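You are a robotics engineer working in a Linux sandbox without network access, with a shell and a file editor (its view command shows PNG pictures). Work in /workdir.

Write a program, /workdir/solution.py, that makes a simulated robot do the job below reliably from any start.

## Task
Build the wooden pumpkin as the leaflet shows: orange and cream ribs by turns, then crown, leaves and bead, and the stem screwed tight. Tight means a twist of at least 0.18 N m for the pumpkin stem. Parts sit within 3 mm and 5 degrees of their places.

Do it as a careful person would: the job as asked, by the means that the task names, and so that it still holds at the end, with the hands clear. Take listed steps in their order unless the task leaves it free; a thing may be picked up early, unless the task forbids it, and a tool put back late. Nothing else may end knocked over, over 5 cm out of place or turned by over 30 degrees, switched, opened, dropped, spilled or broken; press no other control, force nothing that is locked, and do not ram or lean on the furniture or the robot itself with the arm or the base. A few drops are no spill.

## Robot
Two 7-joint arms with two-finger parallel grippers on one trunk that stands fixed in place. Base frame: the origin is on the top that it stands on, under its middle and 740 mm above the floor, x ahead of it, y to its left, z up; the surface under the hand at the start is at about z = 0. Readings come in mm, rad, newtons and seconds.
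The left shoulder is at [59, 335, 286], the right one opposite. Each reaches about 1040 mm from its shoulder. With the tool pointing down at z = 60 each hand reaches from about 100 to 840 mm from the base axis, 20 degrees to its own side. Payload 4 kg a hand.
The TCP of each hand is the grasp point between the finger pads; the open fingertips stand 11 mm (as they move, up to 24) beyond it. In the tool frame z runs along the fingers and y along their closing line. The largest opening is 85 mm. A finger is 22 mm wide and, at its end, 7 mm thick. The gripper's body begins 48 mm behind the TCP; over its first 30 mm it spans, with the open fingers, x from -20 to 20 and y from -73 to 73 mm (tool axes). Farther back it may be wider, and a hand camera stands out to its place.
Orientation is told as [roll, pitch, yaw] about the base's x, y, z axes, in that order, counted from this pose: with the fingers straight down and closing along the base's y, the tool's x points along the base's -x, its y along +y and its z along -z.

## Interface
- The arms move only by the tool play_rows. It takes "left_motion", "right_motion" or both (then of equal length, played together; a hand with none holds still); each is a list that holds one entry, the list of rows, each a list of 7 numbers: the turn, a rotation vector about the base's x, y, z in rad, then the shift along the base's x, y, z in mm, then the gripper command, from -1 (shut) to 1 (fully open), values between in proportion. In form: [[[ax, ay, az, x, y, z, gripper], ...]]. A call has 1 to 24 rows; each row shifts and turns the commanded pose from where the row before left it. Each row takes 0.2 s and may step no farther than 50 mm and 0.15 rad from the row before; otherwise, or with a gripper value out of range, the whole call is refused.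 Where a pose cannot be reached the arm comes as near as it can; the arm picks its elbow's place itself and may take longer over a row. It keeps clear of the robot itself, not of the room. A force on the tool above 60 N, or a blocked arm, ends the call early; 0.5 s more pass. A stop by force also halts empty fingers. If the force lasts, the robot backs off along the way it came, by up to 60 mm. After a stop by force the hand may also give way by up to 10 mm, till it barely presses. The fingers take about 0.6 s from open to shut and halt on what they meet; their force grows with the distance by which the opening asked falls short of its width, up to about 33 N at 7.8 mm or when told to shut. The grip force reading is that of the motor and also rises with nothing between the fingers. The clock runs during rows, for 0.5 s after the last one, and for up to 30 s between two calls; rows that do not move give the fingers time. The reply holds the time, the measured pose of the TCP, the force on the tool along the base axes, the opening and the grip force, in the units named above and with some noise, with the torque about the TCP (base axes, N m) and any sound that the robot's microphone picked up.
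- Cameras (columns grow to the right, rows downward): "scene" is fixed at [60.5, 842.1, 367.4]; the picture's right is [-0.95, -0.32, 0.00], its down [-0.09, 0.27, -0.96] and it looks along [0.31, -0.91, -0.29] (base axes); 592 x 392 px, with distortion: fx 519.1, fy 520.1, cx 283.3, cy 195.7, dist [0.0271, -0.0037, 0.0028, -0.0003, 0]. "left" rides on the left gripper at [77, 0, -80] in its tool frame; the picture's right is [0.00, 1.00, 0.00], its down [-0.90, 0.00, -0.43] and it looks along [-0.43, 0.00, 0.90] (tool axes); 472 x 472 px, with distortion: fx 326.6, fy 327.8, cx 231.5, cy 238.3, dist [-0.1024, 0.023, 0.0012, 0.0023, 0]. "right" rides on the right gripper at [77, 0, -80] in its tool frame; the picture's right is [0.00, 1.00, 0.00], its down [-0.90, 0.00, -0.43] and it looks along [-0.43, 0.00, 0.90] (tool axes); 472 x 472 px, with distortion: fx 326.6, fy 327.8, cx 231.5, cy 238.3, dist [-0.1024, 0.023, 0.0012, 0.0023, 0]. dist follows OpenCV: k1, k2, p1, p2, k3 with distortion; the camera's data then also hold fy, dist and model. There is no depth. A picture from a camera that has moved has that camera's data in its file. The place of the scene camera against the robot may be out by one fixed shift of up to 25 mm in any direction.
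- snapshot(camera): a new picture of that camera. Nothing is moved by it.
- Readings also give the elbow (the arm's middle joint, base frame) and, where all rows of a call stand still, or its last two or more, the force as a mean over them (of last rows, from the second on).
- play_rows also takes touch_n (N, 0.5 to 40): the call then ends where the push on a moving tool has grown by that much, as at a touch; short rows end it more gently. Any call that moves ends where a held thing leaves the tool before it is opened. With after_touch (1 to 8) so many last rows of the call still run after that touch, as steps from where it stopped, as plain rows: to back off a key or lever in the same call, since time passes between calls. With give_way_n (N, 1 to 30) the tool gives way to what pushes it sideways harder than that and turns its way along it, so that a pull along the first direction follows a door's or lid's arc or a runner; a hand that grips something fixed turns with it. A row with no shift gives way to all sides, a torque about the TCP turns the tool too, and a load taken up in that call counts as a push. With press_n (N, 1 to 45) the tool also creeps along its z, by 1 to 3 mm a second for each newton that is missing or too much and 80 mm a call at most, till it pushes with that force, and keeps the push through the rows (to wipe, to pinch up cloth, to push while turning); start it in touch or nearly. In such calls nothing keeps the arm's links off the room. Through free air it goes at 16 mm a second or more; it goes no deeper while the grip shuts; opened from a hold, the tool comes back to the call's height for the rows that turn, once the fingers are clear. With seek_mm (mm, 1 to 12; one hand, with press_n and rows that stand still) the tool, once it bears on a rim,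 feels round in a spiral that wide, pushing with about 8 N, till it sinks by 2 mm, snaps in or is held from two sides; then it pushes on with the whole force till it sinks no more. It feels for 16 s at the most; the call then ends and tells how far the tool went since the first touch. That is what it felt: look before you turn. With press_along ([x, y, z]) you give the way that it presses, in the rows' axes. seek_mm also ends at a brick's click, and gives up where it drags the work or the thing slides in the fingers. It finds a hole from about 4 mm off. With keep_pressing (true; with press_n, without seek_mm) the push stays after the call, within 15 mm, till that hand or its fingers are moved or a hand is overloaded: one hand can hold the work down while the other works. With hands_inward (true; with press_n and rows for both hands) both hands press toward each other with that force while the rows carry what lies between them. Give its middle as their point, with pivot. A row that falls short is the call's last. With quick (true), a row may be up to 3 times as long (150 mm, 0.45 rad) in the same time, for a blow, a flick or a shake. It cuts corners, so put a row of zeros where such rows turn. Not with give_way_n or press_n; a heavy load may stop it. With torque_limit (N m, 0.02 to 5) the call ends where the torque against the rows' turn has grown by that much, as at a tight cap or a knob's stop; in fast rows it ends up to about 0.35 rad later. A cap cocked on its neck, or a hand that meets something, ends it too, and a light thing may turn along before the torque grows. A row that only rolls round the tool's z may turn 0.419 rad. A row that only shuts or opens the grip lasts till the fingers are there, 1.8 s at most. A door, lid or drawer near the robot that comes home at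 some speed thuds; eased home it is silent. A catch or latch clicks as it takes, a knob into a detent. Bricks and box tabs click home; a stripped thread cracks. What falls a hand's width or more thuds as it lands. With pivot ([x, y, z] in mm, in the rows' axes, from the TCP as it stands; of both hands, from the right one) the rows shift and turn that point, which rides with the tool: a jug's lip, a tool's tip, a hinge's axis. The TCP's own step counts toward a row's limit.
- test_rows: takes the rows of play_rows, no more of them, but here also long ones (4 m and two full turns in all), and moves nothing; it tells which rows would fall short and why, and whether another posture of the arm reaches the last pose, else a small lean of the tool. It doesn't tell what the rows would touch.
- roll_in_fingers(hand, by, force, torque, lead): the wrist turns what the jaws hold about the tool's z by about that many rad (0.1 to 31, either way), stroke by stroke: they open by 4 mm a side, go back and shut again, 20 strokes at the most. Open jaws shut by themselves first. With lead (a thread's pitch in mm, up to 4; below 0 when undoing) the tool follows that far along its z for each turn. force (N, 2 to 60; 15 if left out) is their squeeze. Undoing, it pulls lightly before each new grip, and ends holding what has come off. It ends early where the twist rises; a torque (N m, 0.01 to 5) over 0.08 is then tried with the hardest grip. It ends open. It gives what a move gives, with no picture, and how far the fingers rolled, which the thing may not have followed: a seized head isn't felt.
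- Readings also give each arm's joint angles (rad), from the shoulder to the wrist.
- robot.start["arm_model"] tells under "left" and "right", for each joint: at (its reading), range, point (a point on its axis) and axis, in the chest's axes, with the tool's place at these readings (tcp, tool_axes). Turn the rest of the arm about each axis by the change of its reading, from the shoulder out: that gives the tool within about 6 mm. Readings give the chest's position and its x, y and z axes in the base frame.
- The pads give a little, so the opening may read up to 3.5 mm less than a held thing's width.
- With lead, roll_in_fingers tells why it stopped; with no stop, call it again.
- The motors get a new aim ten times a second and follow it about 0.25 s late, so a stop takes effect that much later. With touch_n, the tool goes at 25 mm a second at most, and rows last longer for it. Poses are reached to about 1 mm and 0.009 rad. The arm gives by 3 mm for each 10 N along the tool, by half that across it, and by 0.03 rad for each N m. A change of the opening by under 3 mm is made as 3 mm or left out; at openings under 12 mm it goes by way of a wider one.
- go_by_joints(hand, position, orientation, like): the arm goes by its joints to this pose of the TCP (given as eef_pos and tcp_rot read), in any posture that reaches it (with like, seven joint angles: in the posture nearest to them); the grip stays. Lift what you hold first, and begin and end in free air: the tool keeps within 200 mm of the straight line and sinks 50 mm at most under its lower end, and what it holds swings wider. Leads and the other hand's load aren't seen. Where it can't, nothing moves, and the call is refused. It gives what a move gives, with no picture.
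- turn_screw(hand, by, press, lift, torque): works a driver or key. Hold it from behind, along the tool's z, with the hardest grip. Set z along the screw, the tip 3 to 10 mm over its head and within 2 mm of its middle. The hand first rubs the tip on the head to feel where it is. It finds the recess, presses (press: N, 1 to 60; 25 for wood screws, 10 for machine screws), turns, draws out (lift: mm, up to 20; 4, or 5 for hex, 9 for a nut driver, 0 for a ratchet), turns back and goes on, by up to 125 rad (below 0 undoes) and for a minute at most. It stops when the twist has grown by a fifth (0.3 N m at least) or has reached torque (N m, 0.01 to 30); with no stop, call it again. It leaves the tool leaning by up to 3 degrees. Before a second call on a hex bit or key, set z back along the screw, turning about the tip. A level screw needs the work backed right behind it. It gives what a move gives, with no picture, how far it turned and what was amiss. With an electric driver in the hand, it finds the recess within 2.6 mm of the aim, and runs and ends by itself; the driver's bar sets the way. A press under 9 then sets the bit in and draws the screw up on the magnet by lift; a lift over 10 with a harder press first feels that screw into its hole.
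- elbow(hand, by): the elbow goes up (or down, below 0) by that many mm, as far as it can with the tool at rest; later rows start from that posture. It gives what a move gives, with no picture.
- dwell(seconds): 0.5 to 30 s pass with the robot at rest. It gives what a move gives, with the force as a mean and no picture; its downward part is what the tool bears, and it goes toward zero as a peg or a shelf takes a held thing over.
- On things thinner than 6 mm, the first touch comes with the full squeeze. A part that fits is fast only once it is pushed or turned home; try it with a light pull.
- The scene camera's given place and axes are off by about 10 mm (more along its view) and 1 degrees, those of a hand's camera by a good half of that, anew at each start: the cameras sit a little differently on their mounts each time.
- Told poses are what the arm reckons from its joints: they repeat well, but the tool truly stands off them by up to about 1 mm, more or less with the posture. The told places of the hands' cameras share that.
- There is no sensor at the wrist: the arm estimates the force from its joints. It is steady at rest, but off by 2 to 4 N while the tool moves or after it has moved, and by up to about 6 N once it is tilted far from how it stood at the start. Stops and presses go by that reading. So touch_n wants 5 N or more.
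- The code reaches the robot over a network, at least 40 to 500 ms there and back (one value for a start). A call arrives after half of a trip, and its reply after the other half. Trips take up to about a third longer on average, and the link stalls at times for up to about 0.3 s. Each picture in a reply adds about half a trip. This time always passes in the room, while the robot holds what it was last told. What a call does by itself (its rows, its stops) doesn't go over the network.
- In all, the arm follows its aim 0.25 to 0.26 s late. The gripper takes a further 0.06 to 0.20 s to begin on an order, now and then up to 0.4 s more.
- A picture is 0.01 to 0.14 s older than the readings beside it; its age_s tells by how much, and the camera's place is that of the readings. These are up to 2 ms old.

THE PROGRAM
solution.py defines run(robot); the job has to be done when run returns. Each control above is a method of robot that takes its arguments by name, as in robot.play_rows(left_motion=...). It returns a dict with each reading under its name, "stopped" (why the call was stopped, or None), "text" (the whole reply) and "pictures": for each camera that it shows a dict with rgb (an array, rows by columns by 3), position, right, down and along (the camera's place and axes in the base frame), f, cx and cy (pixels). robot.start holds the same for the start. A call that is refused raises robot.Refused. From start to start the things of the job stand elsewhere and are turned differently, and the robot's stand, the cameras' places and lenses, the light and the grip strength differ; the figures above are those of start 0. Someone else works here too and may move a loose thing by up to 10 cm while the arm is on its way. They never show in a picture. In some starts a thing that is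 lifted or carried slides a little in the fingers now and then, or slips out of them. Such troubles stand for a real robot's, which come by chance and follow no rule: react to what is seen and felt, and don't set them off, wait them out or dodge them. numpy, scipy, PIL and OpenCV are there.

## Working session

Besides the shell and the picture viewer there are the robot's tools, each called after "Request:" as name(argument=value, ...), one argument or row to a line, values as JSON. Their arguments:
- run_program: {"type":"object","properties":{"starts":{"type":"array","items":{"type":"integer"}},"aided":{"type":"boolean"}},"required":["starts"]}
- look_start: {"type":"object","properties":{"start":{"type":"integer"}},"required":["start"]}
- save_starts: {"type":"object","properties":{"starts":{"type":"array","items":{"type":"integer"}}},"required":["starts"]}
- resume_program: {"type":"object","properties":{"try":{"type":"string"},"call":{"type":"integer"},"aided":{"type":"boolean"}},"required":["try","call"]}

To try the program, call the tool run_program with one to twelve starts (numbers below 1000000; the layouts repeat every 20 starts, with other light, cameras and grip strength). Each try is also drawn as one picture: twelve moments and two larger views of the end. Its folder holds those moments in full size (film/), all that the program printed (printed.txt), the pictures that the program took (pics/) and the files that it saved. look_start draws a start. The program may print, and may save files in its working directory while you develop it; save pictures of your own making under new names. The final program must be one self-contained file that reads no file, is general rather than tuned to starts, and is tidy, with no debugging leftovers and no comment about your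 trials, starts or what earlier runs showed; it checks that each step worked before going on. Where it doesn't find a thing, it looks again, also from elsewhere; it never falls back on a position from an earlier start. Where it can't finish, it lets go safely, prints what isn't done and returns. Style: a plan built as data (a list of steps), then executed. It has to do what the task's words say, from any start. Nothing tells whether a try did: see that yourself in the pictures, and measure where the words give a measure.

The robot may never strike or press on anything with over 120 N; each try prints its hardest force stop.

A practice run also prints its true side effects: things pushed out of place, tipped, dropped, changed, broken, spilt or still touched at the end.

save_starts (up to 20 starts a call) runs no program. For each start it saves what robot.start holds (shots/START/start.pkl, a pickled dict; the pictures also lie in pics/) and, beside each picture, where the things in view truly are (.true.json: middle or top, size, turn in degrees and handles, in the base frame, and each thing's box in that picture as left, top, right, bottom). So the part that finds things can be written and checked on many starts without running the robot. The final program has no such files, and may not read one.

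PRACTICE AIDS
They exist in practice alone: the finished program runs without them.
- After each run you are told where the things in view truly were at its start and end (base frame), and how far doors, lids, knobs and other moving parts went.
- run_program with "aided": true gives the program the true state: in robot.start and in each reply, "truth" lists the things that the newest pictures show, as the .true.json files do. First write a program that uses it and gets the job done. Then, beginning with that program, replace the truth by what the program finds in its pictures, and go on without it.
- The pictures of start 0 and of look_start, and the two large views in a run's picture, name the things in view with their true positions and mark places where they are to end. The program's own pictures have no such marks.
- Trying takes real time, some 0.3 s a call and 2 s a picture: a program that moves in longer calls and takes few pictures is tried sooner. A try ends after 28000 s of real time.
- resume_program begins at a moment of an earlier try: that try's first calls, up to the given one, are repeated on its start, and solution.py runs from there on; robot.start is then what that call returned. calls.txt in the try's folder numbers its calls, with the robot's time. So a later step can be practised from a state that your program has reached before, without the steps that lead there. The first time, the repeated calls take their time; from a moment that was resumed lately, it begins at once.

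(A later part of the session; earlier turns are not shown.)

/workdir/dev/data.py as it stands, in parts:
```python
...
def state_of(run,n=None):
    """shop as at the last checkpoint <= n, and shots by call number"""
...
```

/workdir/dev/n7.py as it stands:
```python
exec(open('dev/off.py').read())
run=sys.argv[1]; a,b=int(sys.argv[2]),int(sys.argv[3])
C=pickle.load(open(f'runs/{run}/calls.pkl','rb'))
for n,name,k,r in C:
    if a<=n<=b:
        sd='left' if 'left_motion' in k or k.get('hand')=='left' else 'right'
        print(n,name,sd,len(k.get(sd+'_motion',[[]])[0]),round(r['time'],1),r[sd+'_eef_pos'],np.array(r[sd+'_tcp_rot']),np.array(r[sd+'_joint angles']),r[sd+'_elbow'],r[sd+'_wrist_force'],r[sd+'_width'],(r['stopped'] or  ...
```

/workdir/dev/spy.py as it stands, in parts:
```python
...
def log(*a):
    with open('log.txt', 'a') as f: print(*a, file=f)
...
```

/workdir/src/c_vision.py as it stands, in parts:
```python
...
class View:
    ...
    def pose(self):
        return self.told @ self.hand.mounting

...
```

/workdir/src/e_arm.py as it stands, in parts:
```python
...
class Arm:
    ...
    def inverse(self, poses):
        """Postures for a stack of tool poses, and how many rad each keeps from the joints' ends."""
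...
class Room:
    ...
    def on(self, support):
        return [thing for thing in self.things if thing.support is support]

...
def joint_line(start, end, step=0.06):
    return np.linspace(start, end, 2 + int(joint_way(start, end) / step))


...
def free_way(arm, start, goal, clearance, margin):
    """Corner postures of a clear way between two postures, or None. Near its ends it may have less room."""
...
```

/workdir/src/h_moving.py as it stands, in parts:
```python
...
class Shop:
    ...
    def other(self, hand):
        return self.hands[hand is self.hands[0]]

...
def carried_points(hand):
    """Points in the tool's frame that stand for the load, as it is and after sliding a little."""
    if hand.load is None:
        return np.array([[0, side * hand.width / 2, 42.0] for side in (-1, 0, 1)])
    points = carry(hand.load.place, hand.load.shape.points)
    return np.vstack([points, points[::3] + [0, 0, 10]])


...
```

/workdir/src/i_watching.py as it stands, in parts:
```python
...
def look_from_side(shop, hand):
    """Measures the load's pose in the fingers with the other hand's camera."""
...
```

```bash
cd /workdir; tail -12 /tmp/mon.log; for s in 140 143 147 148; do echo == $s; tail -22 runs/021_start$s/log.txt | cut -c1-220; done
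```

```text
 3484  0.0 bash /dev/fd/3
 3360  0.0 cut -c1-90
23:56:15
Mem:            3984         360        3331          13         519        3624
  RSS %CPU COMMAND
14552  0.2 /process_api --firecracker-init --addr 0.0.0.0:2024 --max-ws-buffer-size 32768 
 4196  0.0 sh /tmp/mon.sh
 4192  0.0 sh -c cd /var/tmp/.out && { find /workdir /tmp -xdev -type f -user 1000 -size -
 3956  0.0 ps -eo rss,pcpu,args --sort=-rss
 3484  0.0 bash /dev/fd/3
 3476  0.9 split -b 32M - p.
== 140
   hold cream rib 2 0.95 39 [ 0.3  -0.05 -1.3 ] [ 0.5   0.   -0.16] width 6.0 TRUE [-1.21  0.24  2.24] tilt 1 (mine 0.5) yaw 150.0 (mine 150.1)
      sink to -2.5 [ 0.52  0.16 -0.65  0.39 -0.15 -0.68] [ 0.  -0.9  3.9] False
   measure base 0.82 297 [-0.2  -0.31 -0.07] [-0.93  0.96 -0.82]
   hold cream rib 2 0.95 40 [ 0.03 -0.   -1.13] [ 0.15 -0.   -0.01] width 6.0 TRUE [-1.29  0.84  1.76] tilt 0 (mine 0.3) yaw 150.0 (mine 149.9)
   measure base 0.8 669 [ 0.33 -0.29 -0.47] [-1.67  0.69 -2.36]
   sits cream rib 2 1.0 81 [ 0.66 -0.47  2.05] [-7.06 17.19 -2.87] TRUE [ 0.85  0.6  -0.76] tilt 0 (mine 0.2) yaw 150.0 (mine 150.2)
checkpoint 369 cream rib 2 t 695.3
cream rib 3 right cost 0.38 to base call 369 t 695.3 cpu 56
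   measure cream rack 0.88 678 [ 0.23 -0.01  0.28] [-0.99 -0.18  0.18]
   gripped 6.0 6 [ 1.8 -1.8 -1.1]
   measure base 0.88 767 [-0.15 -0.2  -0.61] [-1.26  0.06  2.05]
   hold cream rib 3 0.98 40 [ 0.2  -0.48 -0.49] [ 0.39 -0.   -0.32] width 6.0 TRUE [-0.55  0.8   1.27] tilt 1 (mine 0.7) yaw 78.0 (mine 77.7)
   measure base 0.78 323 [ 0.06 -0.19  0.96] [-4.97 -0.14 -1.22]
   hold cream rib 3 1.0 40 [-0.22  0.02 -0.71] [-0.17 -0.   -0.05] width 6.0 TRUE [-0.51  0.79  1.82] tilt 1 (mine 0.8) yaw 78.0 (mine 77.9)
   measure base 0.79 380 [0.09 0.33 0.13] [ 2.65  1.   -1.09]
   hold cream rib 3 1.0 40 [ 0.37 -0.06 -0.74] [ 0.36 -0.   -0.17] width 6.0 TRUE [-1.08  0.5   1.66] tilt 1 (mine 0.8) yaw 78.0 (mine 77.9)
      sink to -2.5 [0.63 0.19 4.42 0.58 0.05 4.41] [-0.3 -0.1 -0.3] True
   measure base 0.78 326 [-0.21 -0.11  0.03] [-1.98 -0.41  1.11]
   hold cream rib 3 1.0 42 [ 0.24 -0.19 -1.01] [ 0.06  0.   -0.12] width 6.0 TRUE [-0.22  0.98  2.33] tilt 1 (mine 0.9) yaw 78.0 (mine 77.9)
MISHAP NoWay('the left hand has no clear way') call 393
checkpoint 393 mishap t 733.7
STOPPED the left hand has no clear way
== 143
   hold cream rib 2 0.98 63 [ 0.98 -0.1  -1.97] [ 1.13 -0.   -0.76] width 5.9 TRUE [-0.31 -0.5   2.07] tilt 1 (mine 0.4) yaw 58.0 (mine 58.9)
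      sink to -2.5 [ 0.74 -1.03 -0.38  0.73 -1.11 -0.38] [ 0.9 -1.3  6.2] False
   measure base 0.82 324 [ 0.23 -0.02  0.26] [ 1.48 -0.77  0.12]
   hold cream rib 2 0.88 53 [-0.05  0.34 -1.87] [-1.58 -0.    0.34] width 5.9 TRUE [ 0.06 -0.17  2.23] tilt 1 (mine 0.2) yaw 58.0 (mine 59.0)
   measure base 0.84 774 [-0.01 -0.02 -0.65] [ 0.4   0.33 -1.24]
   sits cream rib 2 0.99 98 [ 0.75 -0.49  2.37] [ -4.45  15.67 -16.93] TRUE [ 1.17  0.21 -0.37] tilt 0 (mine 0.1) yaw 58.0 (mine 58.9)
checkpoint 689 cream rib 2 t 1074.5
cream rib 3 right cost 0.93 to base call 689 t 1074.5 cpu 76
   measure cream rack 0.9 695 [-0.07  0.23 -0.25] [ 0.58 -0.23  0.57]
   gripped 5.9 6 [ 0.6 -0.4  0.9]
   measure base 0.89 743 [ 0.78 -0.47 -0.16] [ 0.36 -2.81  0.08]
   hold cream rib 3 0.91 52 [ 1.05 -0.86 -1.31] [ -6.71  -0.   -11.18] width 5.9 TRUE [-0.9  -0.68  1.16] tilt 0 (mine 0.0) yaw 131.0 (mine 131.5)
   measure base 0.85 340 [-0.38  0.17  0.82] [-1.47 -0.85  0.45]
   hold cream rib 3 0.87 52 [ 0.03  0.35 -1.51] [ 0.67  0.   -2.7 ] width 5.9 TRUE [-0.99  0.39  1.1 ] tilt 1 (mine 0.4) yaw 130.0 (mine 130.7)
   measure base 0.84 387 [-0.22  0.23  0.16] [ 0.09  0.25 -0.88]
   hold cream rib 3 0.87 52 [ 0.48  0.06 -1.49] [-0.2  -0.   -2.06] width 5.9 TRUE [-1.38 -0.29  1.09] tilt 1 (mine 0.4) yaw 130.0 (mine 130.8)
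      sink to -2.5 [ 0.5  -0.23  7.96  0.45  0.46  7.95] [-1.6 -0.5  1.9] True
   measure base 0.84 339 [ 0.15 -0.13 -0.11] [-0.03 -0.68  0.7 ]
   hold cream rib 3 0.95 62 [-0.01 -0.25 -1.75] [ 1.49  0.   -1.61] width 5.9 TRUE [-1.17 -0.1   1.75] tilt 1 (mine 0.5) yaw 130.0 (mine 130.9)
MISHAP NoWay('the left hand has no clear way') call 715
checkpoint 715 mishap t 1110.4
STOPPED the left hand has no clear way
== 147
   hold orange rib 5 1.0 20 [ 0.88  0.16 -0.65] [-3.05 -0.   -0.44] width 5.9 TRUE [-0.55  0.65  0.97] tilt 0 (mine 0.2) yaw -178.0 (mine -177.5)
   measure base 0.87 274 [-0.37 -0.36  0.03] [-0.88  1.4  -0.87]
   hold orange rib 5 0.88 102 [0.04 0.48 0.02] [-0.87  0.    0.54] width 5.9 TRUE [-0.08  0.77  0.22] tilt 0 (mine 0.1) yaw -178.0 (mine -177.6)
   hold orange rib 5 0.99 145 [-0.24 -0.49  0.08] [-0.   -0.71 -0.  ] width 5.9 TRUE [0.2  1.36 0.15] tilt 0 (mine 0.1) yaw -178.0 (mine -177.6)
   measure base 0.84 423 [ 0.13  0.36 -0.  ] [ 1.22 -1.41  0.5 ]
   hold orange rib 5 1.0 18 [ 0.74 -0.1  -0.57] [-1.85 -0.   -0.2 ] width 5.9 TRUE [-0.41  0.55  0.77] tilt 0 (mine 0.2) yaw -178.0 (mine -177.6)
   measure base 0.88 283 [ 0.05 -0.14 -0.06] [-0.72  1.46 -0.69]
   hold orange rib 5 0.88 102 [ 0.66 -0.21 -0.45] [ 1.    0.   -0.28] width 5.9 TRUE [-0.41  0.58  0.69] tilt 0 (mine 0.1) yaw -178.0 (mine -177.6)
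   measure base 0.83 417 [0.08 0.09 0.29] [ 0.16 -1.43  0.99]
   hold orange rib 5 1.0 16 [ 0.11 -0.04 -0.96] [-1.91  0.   -0.36] width 5.9 TRUE [-0.42  0.96  1.07] tilt 0 (mine 0.1) yaw -178.0 (mine -177.6)
   measure base 0.87 270 [-0.23 -0.2  -0.28] [-1.46  1.36 -0.56]
   hold orange rib 5 0.88 101 [-0.42 -0.24 -0.31] [-0.2  -0.   -0.52] width 5.9 TRUE [-0.44  0.52  0.6 ] tilt 0 (mine 0.1) yaw -178.0 (mine -177.6)
   measure base 0.86 433 [ 0.08  0.25 -0.12] [ 1.55 -1.16  0.38]
   hold orange rib 5 1.0 21 [ 0.45  0.13 -0.59] [-2.85  0.   -0.27] width 5.9 TRUE [-1.4   1.28  1.02] tilt 0 (mine 0.2) yaw -178.0 (mine -177.5)
   measure base 0.87 278 [ 0.02 -0.08  0.07] [-0.6   1.3  -0.76]
   hold orange rib 5 0.87 101 [ 0.09  0.06 -0.36] [0.24 0.   0.27] width 5.9 TRUE [-0.04  0.68  0.56] tilt 0 (mine 0.1) yaw -178.0 (mine -177.6)
MISHAP Failed('the orange rib 5 does not go in') call 707
checkpoint 707 mishap t 1174.8
orange rib 5 right cost 3.35 to base call 707 t 1174.8 cpu 70
MISHAP NoWay('the right hand has no clear way') call 710
checkpoint 710 mishap t 1179.9
STOPPED the right hand has no clear way
== 148
   hold cream rib 5 0.0 0 [0. 0. 0.] [ 0. -0.  0.] width 6.0 TRUE [-2.13  0.22  1.8 ] tilt 1 (mine 0.4) yaw 171.0 (mine 170.7)
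   measure base 0.81 331 [ 0.17 -0.01 -0.18] [-0.92 -1.29  1.42]
   hold cream rib 5 0.89 89 [-0.8  -0.2   0.84] [ 3.39  0.   -3.16] width 6.0 TRUE [-0.9  -0.75  1.16] tilt 1 (mine 0.1) yaw 171.0 (mine 170.9)
   hold cream rib 5 0.94 83 [-1.15 -0.03  0.51] [-0.    5.61 -0.  ] width 6.0 TRUE [0.34 0.27 1.43] tilt 1 (mine 0.4) yaw 171.0 (mine 170.9)
   measure base 0.75 374 [-0.17 -0.25 -0.09] [-0.76  2.05 -0.97]
   hold cream rib 5 1.0 35 [ 2.56  0.28 -0.88] [-0.03  0.    0.29] width 6.0 TRUE [-2.43 -0.12  2.34] tilt 1 (mine 0.4) yaw 171.0 (mine 170.9)
      sink to -2.5 [-1.25 -0.24  5.17 -1.33  0.1   5.15] [2.3 0.9 1.6] True
   measure base 0.81 321 [0.4  0.05 0.18] [ 0.07 -1.42  1.34]
   hold cream rib 5 0.85 88 [-0.99  0.1   0.28] [-0.56  0.   -1.71] width 6.0 TRUE [-1.31 -0.23  1.11] tilt 1 (mine 0.3) yaw 171.0 (mine 171.0)
   measure base 0.73 358 [-0.52 -0.19 -0.13] [ 0.02  2.16 -1.28]
   hold cream rib 5 1.0 35 [ 1.28 -0.05 -1.12] [-0.3   0.    0.87] width 6.0 TRUE [-2.38 -0.46  1.89] tilt 1 (mine 0.3) yaw 171.0 (mine 171.0)
      sink to -2.5 [-1.67 -0.38  5.01 -1.63  0.05  5.02] [ 0.5 -0.7  2.3] True
   measure base 0.82 321 [0.08 0.19 0.15] [-0.39 -1.87  1.3 ]
   hold cream rib 5 0.83 83 [-1.83  0.03  0.16] [ 0.35  0.   -1.33] width 6.0 TRUE [-1.03 -0.07  1.02] tilt 1 (mine 0.3) yaw 171.0 (mine 171.0)
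   measure base 0.75 350 [ 0.06  0.01 -0.23] [ 0.43  1.94 -1.36]
   hold cream rib 5 1.0 38 [ 2.05 -0.19 -1.18] [0.27 0.   0.76] width 6.0 TRUE [-2.94  0.29  2.22] tilt 1 (mine 0.3) yaw 171.0 (mine 171.0)
      sink to -2.5 [ 2.14 -0.6   9.07  1.99 -0.13  9.03] [ 0.2 -1.1  2.1] True
   measure base 0.82 325 [ 0.21  0.04 -0.02] [-0.67 -1.87  1.75]
   hold cream rib 5 0.86 91 [-0.91 -0.04 -0.28] [-7.82  0.    4.3 ] width 6.0 TRUE [-1.99  0.06  2.08] tilt 1 (mine 0.8) yaw 171.0 (mine 170.8)
MISHAP NoWay('the left hand has no clear way') call 480
checkpoint 480 mishap t 948.7
STOPPED the left hand has no clear way
```

```bash
cd /workdir && cat > dev/sum.py <<'EOF'
import sys,re,glob
for run in sys.argv[1:]:
  for d in sorted(glob.glob(f'/workdir/runs/{run}*')):
    L=open(d+'/log.txt').read().split('\n'); out=[]; cur=None
    for l in L:
        m=re.match(r'(\w[\w ]*?) (left|right) cost (\S+) to (.*) call (\d+) t (\S+)',l)
        if m: out.append(f"\n  {m[1].replace('orange rib ','o').replace('cream rib ','c')} {m[2][0]} c{m[3]} {'' if m[4]=='base' else m[4]} @{m[5]}:"); continue
        m=re.match(r'\s+sink to (\S+) \[(.*?)\] .* (True|False)',l)
        if m: v=m[2].split(); out.append(f" ({float(v[0]):.1f},{float(v[1]):.1f},{float(v[2]):.1f})"); continue
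        if l.startswith('MISHAP') or l.startswith('STOPPED') or 'MOVED' in l or 'SOUND' in l or 'STOPPED' in l or 'seek' in l: out.append(' | '+l.strip()[:130])
        if l.startswith('   sits'): out.append(' sits'+re.sub(r'^   sits [a-z ]+?( \d)? (\d\.\d+) .*',r'\2',l))
    print(d.split('/')[-1],''.join(out))
EOF
python dev/sum.py 021; grep -A3 "^23:[2-5]0" /tmp/mon.log | cut -c1-100 | head -30
```

```text
021_start140 
  o1 l c2.9  @103: (0.7,0.2,0.2) sits0.99
  o2 l c1.37  @131: (0.5,0.3,9.3) (0.1,1.0,9.0) (0.3,-0.6,-0.4) sits0.99
  o3 l c1.01  @208: (0.8,-0.2,0.6) sits1.0
  o4 l c0.56  @236: (0.1,-0.0,-0.3) sits1.0
  o5 l c1.8  @265: (0.0,0.4,9.0) (-0.1,0.0,-0.7) sits1.0
  c1 r c0.91  @310: (0.9,0.3,0.2) sits0.99
  c2 r c0.21  @340: (0.5,0.2,-0.7) sits1.0
  c3 r c0.38  @369: (0.6,0.2,4.4) | MISHAP NoWay('the left hand has no clear way') call 393 | STOPPED the left hand has no clear way
021_start142 
  o1 l c2.81  @105: (0.5,0.3,0.3) sits0.98
  o2 l c1.35  @134: (0.4,-0.2,8.7) (0.5,0.9,6.8) (-1.4,-0.1,8.8) (0.3,0.3,0.1) sits0.96
  o3 l c0.85  @200: (0.7,-0.1,-0.3) sits0.99
  o4 l c0.38  @228: (0.4,0.1,-0.0) sits0.99
  o5 l c1.69  @255: (0.1,0.3,-0.3) sits1.0
  c1 r c1.16  @284: (0.3,0.1,0.1) sits0.99
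  c2 r c0.66  @314: (0.5,0.6,0.1) sits0.98
  c3 r c1.01  @344: (-0.1,0.3,-0.5) sits0.99
  c4 r c1.5  @374: (-0.2,0.4,-0.5) sits0.98
  c5 r c2.18  @401: (0.1,0.6,-0.6) sits0.99
  crown r c0.99  @427: (0.0,-0.3,40.0) (0.2,-0.1,7.8) sits0.94
  large leaf l c1.34  @451: (-0.3,0.7,27.9) (0.5,0.8,1.1) sits0.96
  small leaf r c5.37  @477: (0.9,0.6,29.7) | [499] play_rows STOPPED: stopped in row 2 (right hand): it sank and bears again, or is held from two sides; the commanded pose is  | seek [-1.55  0.07  0.27] [ 0.  -1.1  3.2] stopped in row 2 (right hand): it sank and bears again, or is held from two sides; the c sits0.97
  bead r c3.14  @503: (-0.3,0.7,12.0) (-0.5,0.8,0.1) sits0.92
  stem r c5.89 [300. -50.   0.] @528:
  stem r c0.94  @547: (0.6,-0.8,1.0) sits0.9 | [583] roll_in_fingers STOPPED: the grip shut on nothing sits0.98
021_start143 
  o1 l c1.59  @106: (0.6,-0.3,0.2) sits0.97
  o2 l c0.61  @136: (0.5,0.2,0.1) sits0.99
  o3 l c0.49  @163: (-0.3,-0.2,0.7) sits0.99
  o4 l c0.39  @192: (0.6,0.4,-0.3) sits0.99
  o5 l c0.76  @219: (0.4,-0.2,8.3) (-0.0,-1.1,8.9) (-0.8,-0.1,9.0) (1.4,-0.5,9.2) (-0.3,-1.4,8.5) (-0.8,1.2,8.6) (1.2,-1.4,8.8) (1.6,0.9,8.5) (-0.3,-2.0,9.1) (-2.5,0.2,8.8) (2.0,0.3,9.0) | MISHAP Failed('the orange rib 5 does not go in') call 379
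  o5 l c0.49  @379: (0.3,-0.6,8.9) (-0.1,0.3,9.4) (-1.2,0.5,9.1) (2.0,0.0,0.1) (0.6,0.7,6.6) (0.4,-2.1,8.5) (-0.9,0.7,8.4) (1.2,-0.4,7.1) (0.9,1.4,8.8) (-0.9,-1.4,9.0) (-2.7,0.8,8.6) (2.4,0.2,8.4) | MISHAP Failed('the orange rib 5 does not go in') call 531
  o5 l c0.47  @531: (-0.0,0.1,8.9) (-0.8,0.8,9.0) (1.4,0.3,8.8) (0.8,0.1,-0.2) sits0.96
  c1 r c1.0  @596: (0.4,0.1,8.7) (0.9,-1.1,-2.0) sits1.0
  c2 r c0.45  @642: (-0.3,0.4,8.8) (0.7,-1.0,-0.4) sits0.99
  c3 r c0.93  @689: (0.5,-0.2,8.0) | MISHAP NoWay('the left hand has no clear way') call 715 | STOPPED the left hand has no clear way
021_start147 
  o1 r c1.66  @106: (0.9,-0.7,0.2) sits0.99
  o2 r c1.21  @135: (0.9,-0.0,-0.5) sits0.99
  o3 r c1.49  @162: (0.1,-0.6,-0.1) sits0.99
  o4 r c1.89  @191: (-0.3,0.1,4.0) (-0.7,-0.3,8.2) (1.4,0.1,5.9) (-0.3,0.5,4.2) (0.2,-1.8,8.5) (-2.0,1.4,8.9) (0.4,-1.0,4.6) (0.7,1.1,8.7) (-0.4,-0.9,4.6) (-1.8,0.1,8.6) (1.5,-0.2,5.9) | MISHAP Failed('the orange rib 4 does not go in') call 340
  o4 r c1.3  @340: (-0.3,-0.1,4.3) (-0.0,-0.3,4.1) (-0.7,0.1,-0.2) sits0.99
  o5 r c3.65  @384: | MISHAP Failed('the orange rib 5 does not go in') call 495
  o5 r c3.35  @495: | MISHAP Failed('the orange rib 5 does not go in') call 601
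  o5 r c3.35  @601: | MISHAP Failed('the orange rib 5 does not go in') call 707
  o5 r c3.35  @707: | MISHAP NoWay('the right hand has no clear way') call 710 | STOPPED the right hand has no clear way
021_start148 
  o1 l c1.34  @111: (0.2,0.2,-0.0) sits0.99
  o2 l c1.35  @138: (0.3,0.2,-0.3) sits0.99
  o3 l c1.15  @168: (-0.2,0.3,-0.2) sits0.99
  o4 l c2.59  @199: (0.5,-0.8,7.4) (0.3,0.5,-1.3) sits0.99
  o5 l c2.65  @245: (0.5,-0.2,7.3) (0.1,-0.2,2.5) sits0.99
  c1 l c0.45  @291: (0.5,-0.0,-0.3) sits0.99
  c2 l c0.48  @320: (0.8,0.1,0.3) sits0.94
  c3 l c1.35  @351: (0.3,0.4,0.0) sits0.99
  c4 l c1.89  @378: (0.2,0.2,-0.4) sits0.99
  c5 r c4.22  @408: (-1.1,-0.1,0.9) (-1.2,-0.2,5.2) (-1.7,-0.4,5.0) (2.1,-0.6,9.1) | MISHAP NoWay('the left hand has no clear way') call 480 | STOPPED the left hand has no clear way
021_start153 
  o1 l c0.94  @107: (0.5,0.2,0.0) sits0.99
  o2 l c0.6  @135: (0.9,0.3,-0.1) sits0.99
  o3 l c0.42  @162: (0.1,0.2,-0.4) sits0.99
  o4 l c0.85  @192: (-0.0,-0.2,0.1) sits0.99
  o5 l c1.34  @222: (0.3,0.4,-0.1) sits0.99
  c1 l c0.29  @251: (0.3,0.2,0.2) sits0.99
  c2 l c0.31  @278: (0.0,-0.4,-0.0) sits0.99
  c3 l c0.55  @309: (0.5,0.3,-0.2) sits0.99
  c4 l c0.94  @339: (0.1,0.8,4.5) (0.1,0.9,0.4) sits0.99
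  c5 l c1.54  @385: (0.1,0.6,-0.1) sits0.99
  crown l c0.71  @413: (0.1,0.4,40.1) (0.2,0.3,7.9) sits0.89
  large leaf l c0.49  @439: (-0.5,0.2,27.9) (-0.9,-0.0,2.6) sits0.95
  small leaf l c0.57  @461: (0.5,-0.1,20.8) (0.4,0.0,0.5) sits1.0
  bead l c0.5  @486: (0.7,-0.5,20.1) | [505] play_rows STOPPED: stopped in row 2 (left hand): it sank and bears again, or is held from two sides; the commanded pose is n | seek [-0.67  0.5  -0.95] [ 1.3 -2.   2.6] stopped in row 2 (left hand): it sank and bears again, or is held from two sides; the co sits0.98
  stem r c4.81 [ 350. -150.    0.] @509:
  stem l c1.98  @528: (-0.2,-1.0,0.2) sits0.86 | [562] roll_in_fingers STOPPED: the twist at the wrist rose to the torque asked for sits0.95
23:20:15
Mem:            3984        1090        2516          13         600        2894
  RSS %CPU COMMAND
--
23:30:15
Mem:            3984        1222        2541          13         443        2761
  RSS %CPU COMMAND
--
23:40:15
Mem:            3984        1267        2543          13         398        2717
  RSS %CPU COMMAND
--
23:50:15
Mem:            3984        1003        2877          13         327        2980
  RSS %CPU COMMAND
```

```bash
cd /workdir && sed -n '/^orange rib 5 left cost 0.76/,/MISHAP/p' runs/021_start143/log.txt | cut -c1-200 | head -70; grep mounting runs/021_start1*/log.txt
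```

```text
orange rib 5 left cost 0.76 to base call 219 t 403.8 cpu 51
   measure orange rack 0.86 533 [ 0.32  0.04 -0.54] [-5.41 -1.16  1.68]
   gripped 5.9 6 [ 0.9 -0.5  0.6]
   measure base 0.86 784 [ 0.07 -0.28 -0.77] [-1.86 -0.42 -0.32]
   hold orange rib 5 0.89 56 [ 1.   -0.62 -1.2 ] [ 1.4   0.   -0.13] width 5.9 TRUE [-0.59  0.96  0.85] tilt 1 (mine 0.5) yaw 95.0 (mine 95.2)
   measure base 0.87 411 [0.54 0.25 0.84] [-1.29 -2.11 -0.07]
   hold orange rib 5 0.95 60 [-0.09  0.17 -0.93] [-0.34 -0.   -1.24] width 5.9 TRUE [-1.34  0.73  1.82] tilt 0 (mine 0.2) yaw 96.0 (mine 95.6)
   measure base 0.88 424 [-0.31  0.28  0.22] [-0.69 -0.11 -0.46]
   hold orange rib 5 0.97 61 [ 1.31 -0.35 -0.08] [-0.24 -0.   -2.07] width 5.9 TRUE [-2.7   0.69  0.25] tilt 0 (mine 0.2) yaw 96.0 (mine 95.8)
      sink to -2.5 [ 0.43 -0.24  8.28  0.52 -0.32  8.3 ] [-0.9 -0.2  1.7] True
   measure base 0.86 418 [ 0.19 -0.13 -0.14] [1.03 0.69 0.08]
   hold orange rib 5 0.98 62 [-1.22  0.28 -1.73] [ 0.79 -0.   -0.72] width 5.9 TRUE [-1.11  0.31  2.81] tilt 1 (mine 0.2) yaw 95.0 (mine 95.4)
   hold orange rib 5 0.99 146 [-1.65  0.76 -0.09] [ 0.   -3.79 -0.  ] width 5.9 TRUE [ 0.2  -0.45  0.13] tilt 1 (mine 0.5) yaw 95.0 (mine 95.4)
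   measure base 0.88 426 [-0.29 -0.13  0.1 ] [-0.62 -0.76  0.31]
   hold orange rib 5 1.0 62 [ 2.07 -0.25 -1.07] [-0.43 -0.   -1.68] width 5.9 TRUE [-1.42  0.67  2.03] tilt 1 (mine 0.5) yaw 95.0 (mine 95.5)
      sink to -2.5 [-0.01 -1.12  8.93 -0.53 -1.06  8.8 ] [0.  0.1 1.9] True
   measure base 0.88 421 [0.2  0.08 0.06] [ 0.54  0.88 -0.24]
   hold orange rib 5 0.98 63 [-0.74  0.38 -1.33] [ 0.33  0.   -0.12] width 5.9 TRUE [-1.44  0.95  2.3 ] tilt 1 (mine 0.5) yaw 95.0 (mine 95.5)
   measure base 0.88 429 [-0.05  0.02 -0.17] [-0.58 -0.05 -0.52]
   hold orange rib 5 0.97 64 [ 1.55 -0.2   0.62] [ 0.04 -0.   -1.47] width 5.9 TRUE [-3.31  0.55  0.17] tilt 1 (mine 0.5) yaw 95.0 (mine 95.6)
      sink to -2.5 [-0.8  -0.1   8.96 -1.12 -0.    8.88] [-0.7 -0.1  2.3] True
   measure base 0.87 420 [ 0.08 -0.14 -0.  ] [ 0.86 -0.04  0.29]
   hold orange rib 5 0.91 60 [ 1.85 -0.09 -0.25] [-0.91 -0.   -1.78] width 5.9 TRUE [-4.33  0.57  1.36] tilt 1 (mine 0.4) yaw 95.0 (mine 95.7)
   measure base 0.86 430 [-0.03  0.31 -0.26] [-0.61 -0.48  0.37]
   hold orange rib 5 0.93 62 [ 0.85  0.   -0.57] [-0.56  0.   -1.32] width 5.9 TRUE [-6.01  0.36  2.05] tilt 0 (mine 0.4) yaw 95.0 (mine 95.4)
      sink to -2.5 [ 1.42 -0.45  9.23  1.07 -0.54  9.14] [0.  0.4 1.4] True
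   measure base 0.88 427 [-0.14  0.    0.45] [ 0.72  0.9  -1.05]
   hold orange rib 5 0.86 61 [ 0.71  0.17 -0.34] [ 0.78  0.   -1.19] width 5.9 TRUE [-6.56  0.95  1.85] tilt 0 (mine 0.4) yaw 95.0 (mine 95.5)
   hold orange rib 5 1.0 151 [-6.37  1.1   1.39] [ 0.   -1.17  0.  ] width 5.9 TRUE [-0.16 -0.12  0.34] tilt 0 (mine 0.4) yaw 95.0 (mine 95.4)
   measure base 0.88 419 [ 0.26 -0.21  0.03] [-1.19 -0.51  0.29]
   hold orange rib 5 0.97 64 [ 2.47  0.16 -2.59] [0.42 0.   1.79] width 5.9 TRUE [-2.82  0.7   2.96] tilt 0 (mine 0.4) yaw 95.0 (mine 95.4)
   measure base 0.89 418 [-0.11 -0.29 -0.34] [ 0.36 -0.22  0.29]
   hold orange rib 5 0.98 62 [ 1.14 -0.02 -1.39] [ 1.09 -0.    1.42] width 5.9 TRUE [-0.76  0.89  1.84] tilt 0 (mine 0.4) yaw 95.0 (mine 95.3)
   measure base 0.88 421 [-0.04  0.41  0.44] [-0.02  0.06 -0.51]
   hold orange rib 5 0.97 63 [ 1.19 -0.01 -0.82] [-0.64  0.   -0.52] width 5.9 TRUE [-2.83  0.31  2.04] tilt 0 (mine 0.4) yaw 95.0 (mine 95.3)
      sink to -2.5 [-0.28 -1.45  8.54 -0.73 -1.36  8.43] [-0.3  0.1  1.7] True
   measure base 0.87 428 [ 0.08 -0.05 -0.25] [0.52 0.44 0.64]
   hold orange rib 5 0.98 65 [-1.16  0.19 -0.94] [0.48 0.   2.52] width 5.9 TRUE [-1.13  0.63  1.81] tilt 0 (mine 0.2) yaw 95.0 (mine 95.2)
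   hold orange rib 5 0.99 146 [-1.78  1.12  0.19] [ 0.  2. -0.] width 5.9 TRUE [ 0.37 -0.48  0.51] tilt 0 (mine 0.2) yaw 95.0 (mine 95.2)
   measure base 0.88 427 [-0.19 -0.01  0.02] [-0.42 -0.53  0.1 ]
   hold orange rib 5 1.0 62 [ 2.25 -0.35 -1.6 ] [ 0.83 -0.   -0.25] width 5.9 TRUE [-2.24  0.68  2.09] tilt 0 (mine 0.1) yaw 95.0 (mine 95.6)
      sink to -2.5 [-0.77  1.25  8.59 -0.73  1.29  8.6 ] [-0.5 -0.1  1.6] True
   measure base 0.87 428 [ 0.22 -0.21 -0.28] [ 0.27  0.44 -0.07]
   hold orange rib 5 0.98 63 [-1.04  0.18 -1.72] [ 0.46 -0.   -0.14] width 5.9 TRUE [-1.18  0.64  2.82] tilt 0 (mine 0.1) yaw 95.0 (mine 95.6)
   measure base 0.88 427 [0.04 0.2  0.23] [-0.17 -0.22 -0.42]
   hold orange rib 5 0.97 65 [ 1.37  0.06 -2.52] [-1.48 -0.   -0.11] width 5.9 TRUE [-3.01  0.71  3.41] tilt 0 (mine 0.1) yaw 95.0 (mine 95.6)
      sink to -2.5 [ 1.25 -1.44  8.75  1.27 -1.54  8.75] [-1.4  0.5  1.8] True
   measure base 0.88 441 [-0.05 -0.07 -0.09] [0.42 0.48 0.14]
   hold orange rib 5 0.9 62 [ 1.83 -0.02 -0.01] [ 0.49 -0.   -1.16] width 5.9 TRUE [-5.57  0.13  1.27] tilt 0 (mine 0.1) yaw 95.0 (mine 95.7)
   measure base 0.87 444 [-0.22  0.2   0.19] [-0.6  -0.65  0.3 ]
   hold orange rib 5 0.9 61 [ 0.62 -0.27 -0.89] [-1.01 -0.   -1.59] width 5.9 TRUE [-5.68  0.8   2.38] tilt 0 (mine 0.1) yaw 95.0 (mine 95.8)
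      sink to -2.5 [1.61 0.91 8.46 1.64 0.93 8.47] [ 0.  -1.5  1.1] True
   measure base 0.86 437 [ 0.11 -0.25 -0.16] [ 0.2  -0.07 -0.41]
   hold orange rib 5 0.84 59 [ 0.98  0.04 -0.14] [ 0.57 -0.   -1.66] width 5.9 TRUE [-6.95  0.89  1.49] tilt 0 (mine 0.1) yaw 95.0 (mine 95.9)
   hold orange rib 5 1.0 149 [-6.77  1.35  1.11] [ 0.   -1.71 -0.  ] width 5.9 TRUE [-0.1  -0.46  0.41] tilt 0 (mine 0.2) yaw 95.0 (mine 95.9)
   measure base 0.87 418 [-0.03  0.35 -0.03] [-0.1   0.42  0.02]
   hold orange rib 5 0.97 63 [ 2.43  0.24 -1.48] [ 0.28 -0.    1.14] width 5.9 TRUE [-2.38  0.73  2.46] tilt 0 (mine 0.2) yaw 95.0 (mine 95.3)
      sink to -2.5 [-0.32 -1.96  9.1  -0.27 -1.97  9.11] [ 0.1 -0.5  0.8] True
   measure base 0.87 422 [-0.06 -0.32 -0.05] [0.75 0.47 0.23]
   hold orange rib 5 0.92 61 [ 1.7  -0.12 -0.14] [-0.2  -0.   -0.25] width 5.9 TRUE [-4.25  0.55  1.47] tilt 0 (mine 0.2) yaw 95.0 (mine 95.3)
   measure base 0.89 447 [0.08 0.07 0.18] [-1.07 -0.72  0.18]
   hold orange rib 5 0.9 62 [ 1.15  0.07 -1.62] [-0.77 -0.   -2.76] width 5.9 TRUE [-5.8   0.31  3.62] tilt 0 (mine 0.2) yaw 95.0 (mine 95.5)
      sink to -2.5 [-2.45  0.16  8.81 -2.46  0.2   8.8 ] [-1.1 -1.1  0.9] True
   measure base 0.86 424 [0.17 0.02 0.06] [ 0.04 -0.47  0.2 ]
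   hold orange rib 5 0.86 61 [0.9  0.16 0.21] [ 0.04 -0.    0.62] width 5.9 TRUE [-6.7   0.58  1.9 ] tilt 0 (mine 0.2) yaw 95.0 (mine 95.5)
   measure base 0.89 458 [-0.24 -0.07 -0.38] [ 0.42  0.56 -0.32]
   hold orange rib 5 0.83 59 [ 0.36 -0.29 -0.3 ] [-0.6 -0.  -1.6] width 5.9 TRUE [-6.91  0.36  2.24] tilt 0 (mine 0.2) yaw 95.0 (mine 95.6)
      sink to -2.5 [2.03 0.27 9.02 1.96 0.3  9.  ] [-1.3 -0.1  2.2] True
   measure base 0.87 447 [0.15 0.05 0.21] [-0.23 -0.83  0.5 ]
   hold orange rib 5 0.83 59 [0.32 0.01 2.21] [ 1.26 -0.   -0.59] width 5.9 TRUE [-6.74  0.45 -0.09] tilt 0 (mine 0.2) yaw 95.0 (mine 95.6)
runs/021_start140/log.txt:   mounting [0.89 1.09 1.31] [-8.2   7.37  6.34] 0.36480229018022614
runs/021_start140/log.txt:   mounting [0.95 0.45 3.22] [-2.32  3.53 -0.28] 0.4435446078076766
runs/021_start142/log.txt:   mounting [-2.38 -1.07 -3.84] [ 3.29  2.37 14.7 ] 0.28023269663101297
runs/021_start142/log.txt:   mounting [-1.13  3.43  8.48] [5.46 6.55 6.61] 0.4151380254825273
runs/021_start143/log.txt:   mounting [ 1.49 -1.7   5.51] [4.86 1.93 9.08] 0.3727555395687979
runs/021_start143/log.txt:   mounting [-5.2   1.88 -8.21] [-10.13  21.64  -0.87] 0.3389129590952571
runs/021_start147/log.txt:   mounting [ 1.95  3.67 -1.72] [ 2.33 -3.62 -3.82] 0.33255565934712217
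runs/021_start147/log.txt:   mounting [-5.64  5.08 -7.58] [-12.86   3.46  -6.28] 0.3358156128956439
runs/021_start148/log.txt:   mounting [-3.16  2.89  8.33] [1.76 3.26 1.12] 0.4228957649825401
runs/021_start148/log.txt:   mounting [ -2.17   3.8  -15.11] [ 6.25  1.12 -1.66] 0.3115000147595003
runs/021_start153/log.txt:   mounting [-1.69 -1.52  7.02] [-6.27 -1.34 -1.23] 0.35738516387938635
runs/021_start153/log.txt:   mounting [ 3.83  5.34 -2.56] [ 8.46  0.04 -7.02] 0.32290640127066816
```

```bash
cd /workdir
tail -12 runs/021_start142/log.txt | cut -c1-600; tail -9 runs/021_start153/log.txt | cut -c1-600; python dev/n7.py 021_start142 575 589; cat > dev/p1.py <<'EOF'
exec(open('dev/data.py').read())
import sys
run,n=sys.argv[1],int(sys.argv[2])
shop,S=state_of(run,n)
hand=[h for h in shop.hands if h.load][0]; other=shop.other(hand)
print(hand.side,hand.pose[:3,3],other.pose[:3,3],hand.posture,other.posture,other.rest)
def travel(shop,h,pose):
    goal=h.arm.inverse(pose[None])[0][0]
    around, load = shop.around(h, posture=shop.other(h).posture), carried_points(h)
    clearance = partial(shop.room.clearance, h.arm, width=h.width, around=around, load=load)
    print('goal',pose[:3,3],pose[:3,2],goal,clearance(np.array([h.posture,goal])),clearance(joint_line(h.posture,goal,.2)))
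    for m in (20,11,5): t=time.time(); print(m,free_way(h.arm,h.posture,goal,clearance,m),time.time()-t)
    raise SystemExit
look_from_side(shop,hand)
EOF
export OMP_NUM_THREADS=1; python dev/p1.py 021_start140 393; python dev/p1.py 021_start143 715;  python dev/p1.py 021_start148 480
```

```text
   hold stem 0.89 79 [ 0.05 -0.11 -0.14] [ 1.3  -1.36 -1.02] width 27.2 TRUE [-0.89  0.73  0.39] tilt 1 (mine 0.1) yaw -107.0 (mine 162.5)
      sink to -6.0 [ 0.57 -0.8   0.99] [ 1.4 -0.7 -0.7] True
   measure base 0.84 964 [-0.09  0.01 -0.33] [-1.7  -0.58  0.13]
   sits stem 0.9 83 [ 0.09 -0.23  0.65] [-5.87  0.36  3.35] TRUE [-0.43  0.58  0.85] tilt 0 (mine 0.1) yaw -107.0 (mine 162.6)
checkpoint 572 stem t 1100.9
   measure base 0.86 978 [0.03 0.06 0.15] [ 0.17 -0.13 -0.43]
   gripped 26.9 27 [-0.9 -1.7 -0.3]
   roll None [357.8 113.3 226.5] [ 0.09 -0.09  0.12] ['fingers rolled: 13.614', 'strokes: 5'] 1192.0
   [583] roll_in_fingers STOPPED: the grip shut on nothing
   roll the grip shut on nothing [342.5 121.  222. ] [0.25 0.22 0.01] ['strokes: 7', 'stopped: the grip shut on nothing'] 1261.5
   measure base 0.75 908 [-0.6  -0.77  0.61] [ 1.85 -6.47 20.52]
   sits stem 0.98 89 [-0.55  0.12 -1.75] [  -3.32   10.92 -147.62] TRUE [0.37 0.78 0.09] tilt 0 (mine 0.4) yaw -177.0 (mine 163.7)
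   sits stem 0.86 79 [-0.57 -0.77 -1.77] [ 10.22   5.08 -11.31] TRUE [0.35 0.12 0.14] tilt 0 (mine 0.1) yaw -57.0 (mine -147.3)
checkpoint 554 stem t 948.3
   measure base 0.83 917 [ 0.01 -0.04  0.01] [-0.07 -0.14 -0.05]
   gripped 26.9 27 [-1.5  0.2  0.9]
   roll None [332.6 343.8 225.7] [ 0.02  0.13 -0.16] ['fingers rolled: 13.614', 'strokes: 5'] 1014.9
   [562] roll_in_fingers STOPPED: the twist at the wrist rose to the torque asked for
   roll the twist at the wrist rose to the torque asked for [332.6 343.3 223.6] [-0.17  0.21 -0.14] ['strokes: 6', 'stopped: the twist at the wrist rose to the torque asked for'] 1083.8
   measure base 0.81 920 [-0.06  0.42 -0.74] [-1.38  1.09 -2.09]
   sits stem 0.95 86 [-0.19 -0.06 -1.27] [  4.98   7.46 124.46] TRUE [ 0.32 -0.5  -0.13] tilt 0 (mine 0.2) yaw -107.0 (mine -147.4)
575 go_by_joints right 0 1116.5 [194.5, -563.7, 429.7] [-0.    0.   -2.62] [-1.07 -0.1  -0.01  1.56 -0.    1.68  1.58] [35.1, -295.9, 704.0] [0.3, -1.9, -0.8] 46.4 
576 play_rows right 23 1123.0 [358.5, 113.4, 312.5] [0.   0.   1.79] [ 0.97  0.55 -0.    1.09  0.    1.5  -2.33] [189.0, -150.1, 643.9] [-0.8, -2.1, 0.1] 46.4 
577 dwell right 0 1124.5 [359.3, 112.5, 312.6] [0.   0.   1.79] [ 0.97  0.55 -0.    1.09  0.    1.5  -2.33] [189.0, -150.1, 643.9] [-0.6, -1.2, -0.3] 46.4 
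579 play_rows right 3 1127.8 [358.4, 113.6, 259.9] [0.   0.   1.79] [ 0.98  0.57 -0.    1.22  0.    1.35 -2.33] [192.0, -143.9, 639.0] [0.6, -2.6, -0.2] 46.4 
580 play_rows right 7 1130.2 [358.5, 113.5, 227.7] [0.   0.   1.79] [ 0.98  0.59  0.    1.29  0.    1.26 -2.33] [197.1, -137.0, 634.0] [0.2, -0.9, -0.7] 46.4 
581 play_rows right 1 1131.7 [358.3, 113.5, 228.1] [0.   0.   1.79] [ 0.98  0.59  0.    1.29  0.    1.26 -2.33] [197.0, -138.0, 634.0] [-0.9, -1.7, -0.3] 26.9 
582 roll_in_fingers right 0 1192.0 [357.8, 113.3, 226.5] [0.01 0.   0.74] [ 1.33  0.65  0.67  1.31 -0.41  1.32 -3.06] [126.8, -81.1, 618.8] [-0.5, -0.9, -0.4] 40.5 
583 roll_in_fingers right 0 1261.5 [342.5, 121.0, 222.0] [-0.02 -0.03 -2.93] [ 1.62  0.96  1.46  1.33 -0.98  1.65 -0.1 ] [55.1, 18.9, 522.0] [-2.8, -0.4, -2.8] 0.0 the grip shut on nothing
584 play_rows right 1 1263.3 [340.7, 122.1, 222.9] [-0.03 -0.04 -2.93] [ 1.61  0.96  1.45  1.33 -0.98  1.65 -0.1 ] [56.0, 18.0, 522.9] [-3.8, 0.9, -1.3] 9.5 
585 play_rows right 5 1265.3 [347.4, 119.5, 307.3] [-0.02 -0.02 -2.94] [ 1.57  0.87  1.49  1.13 -0.91  1.81 -0.19] [72.0, -5.1, 553.9] [1.5, -1.1, -2.0] 10.0 
586 dwell right 0 1266.8 [347.2, 119.6, 306.9] [-0.02 -0.02 -2.94] [ 1.57  0.87  1.49  1.13 -0.91  1.81 -0.19] [72.0, -5.0, 553.2] [1.6, -1.1, -2.1] 10.0 
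588 play_rows right 24 1273.5 [196.0, -563.5, 430.8] [ 0.01  0.01 -2.62] [ 0.98  0.22  2.38  1.58 -0.17  1.71  1.9 ] [127.9, -257.9, 695.0] [1.3, -0.4, -0.6] 10.0 
589 go_by_joints right 0 1280.6 [195.5, -563.7, 430.5] [-0.   -0.   -2.62] [-0.93 -0.1   0.1   1.56  0.01  1.69  1.56] [31.0, -299.1, 704.0] [0.9, -1.3, -0.5] 10.0 
right [270.2  70.  182. ] [194.8 563.2 429.8] [ 1.09  0.48  0.    1.66 -0.01  1.03 -0.26] [ 1.05 -0.1  -0.    1.56 -0.    1.68  1.57] [ 1.05 -0.1  -0.    1.56 -0.    1.68  1.57]
goal [186.53  13.08 230.46] [ 0.63  0.31 -0.71] [-1.73  0.46  0.    1.85  0.62  1.39  1.12] [97.28 22.11] [  97.28   97.77   98.12   98.33   98.41   98.34   98.13   97.79   97.31   90.14   53.96   34.56   11.94  -17.78  -38.55  -60.64  -83.94 -113.75  -74.1   -41.63  -18.92    1.15   22.11]
20 None 2.692887544631958
11 None 4.114077568054199
5 None 4.026971340179443
right [143.6  16.3 183. ] [193.7 562.9 430. ] [ 1.33  0.28  0.    1.97  0.01  0.9  -0.94] [ 1.04 -0.1  -0.    1.56  0.    1.68  1.57] [ 1.05 -0.1  -0.    1.56 -0.    1.68  1.57]
goal [ 89.2  -62.17 230.22] [ 0.48  0.51 -0.71] [-1.79  0.74  0.    1.31  0.38  1.78  0.95] [97.28 16.09] [  97.28   97.93   98.31   98.4    98.21   97.73   96.96   95.92   94.59   92.98   91.18   77.44   65.13   66.83   74.89   68.61   46.62    7.88  -32.14  -77.9  -116.73  -71.45  -43.83   16.09]
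20 None 1.6947190761566162
11 None 2.166736602783203
5 None 2.8136556148529053
right [161.  285.7 176.8] [194.6 563.7 430.1] [1.32 0.88 0.   0.93 0.18 1.36 1.45] [ 1.05 -0.1  -0.    1.56  0.    1.69  1.57] [ 1.05 -0.1  -0.    1.56  0.    1.68  1.57]
goal [ 99.82 219.5  225.1 ] [ 0.49  0.41 -0.77] [-2.01  0.14  0.    2.29  0.28  1.36 -2.86] [15.85 15.53] [  15.85   16.52   17.16   17.54   17.95   17.81   17.58   17.27   16.91   -1.88  -18.65  -20.79  -29.72  -32.05  -24.94  -32.51  -41.43  -62.36  -88.06 -103.16  -91.14  -63.77  -30.77    0.77
   14.     14.72   15.53]
20 None 0.16983866691589355
11 None 1.815958023071289
5 None 2.3344128131866455
```

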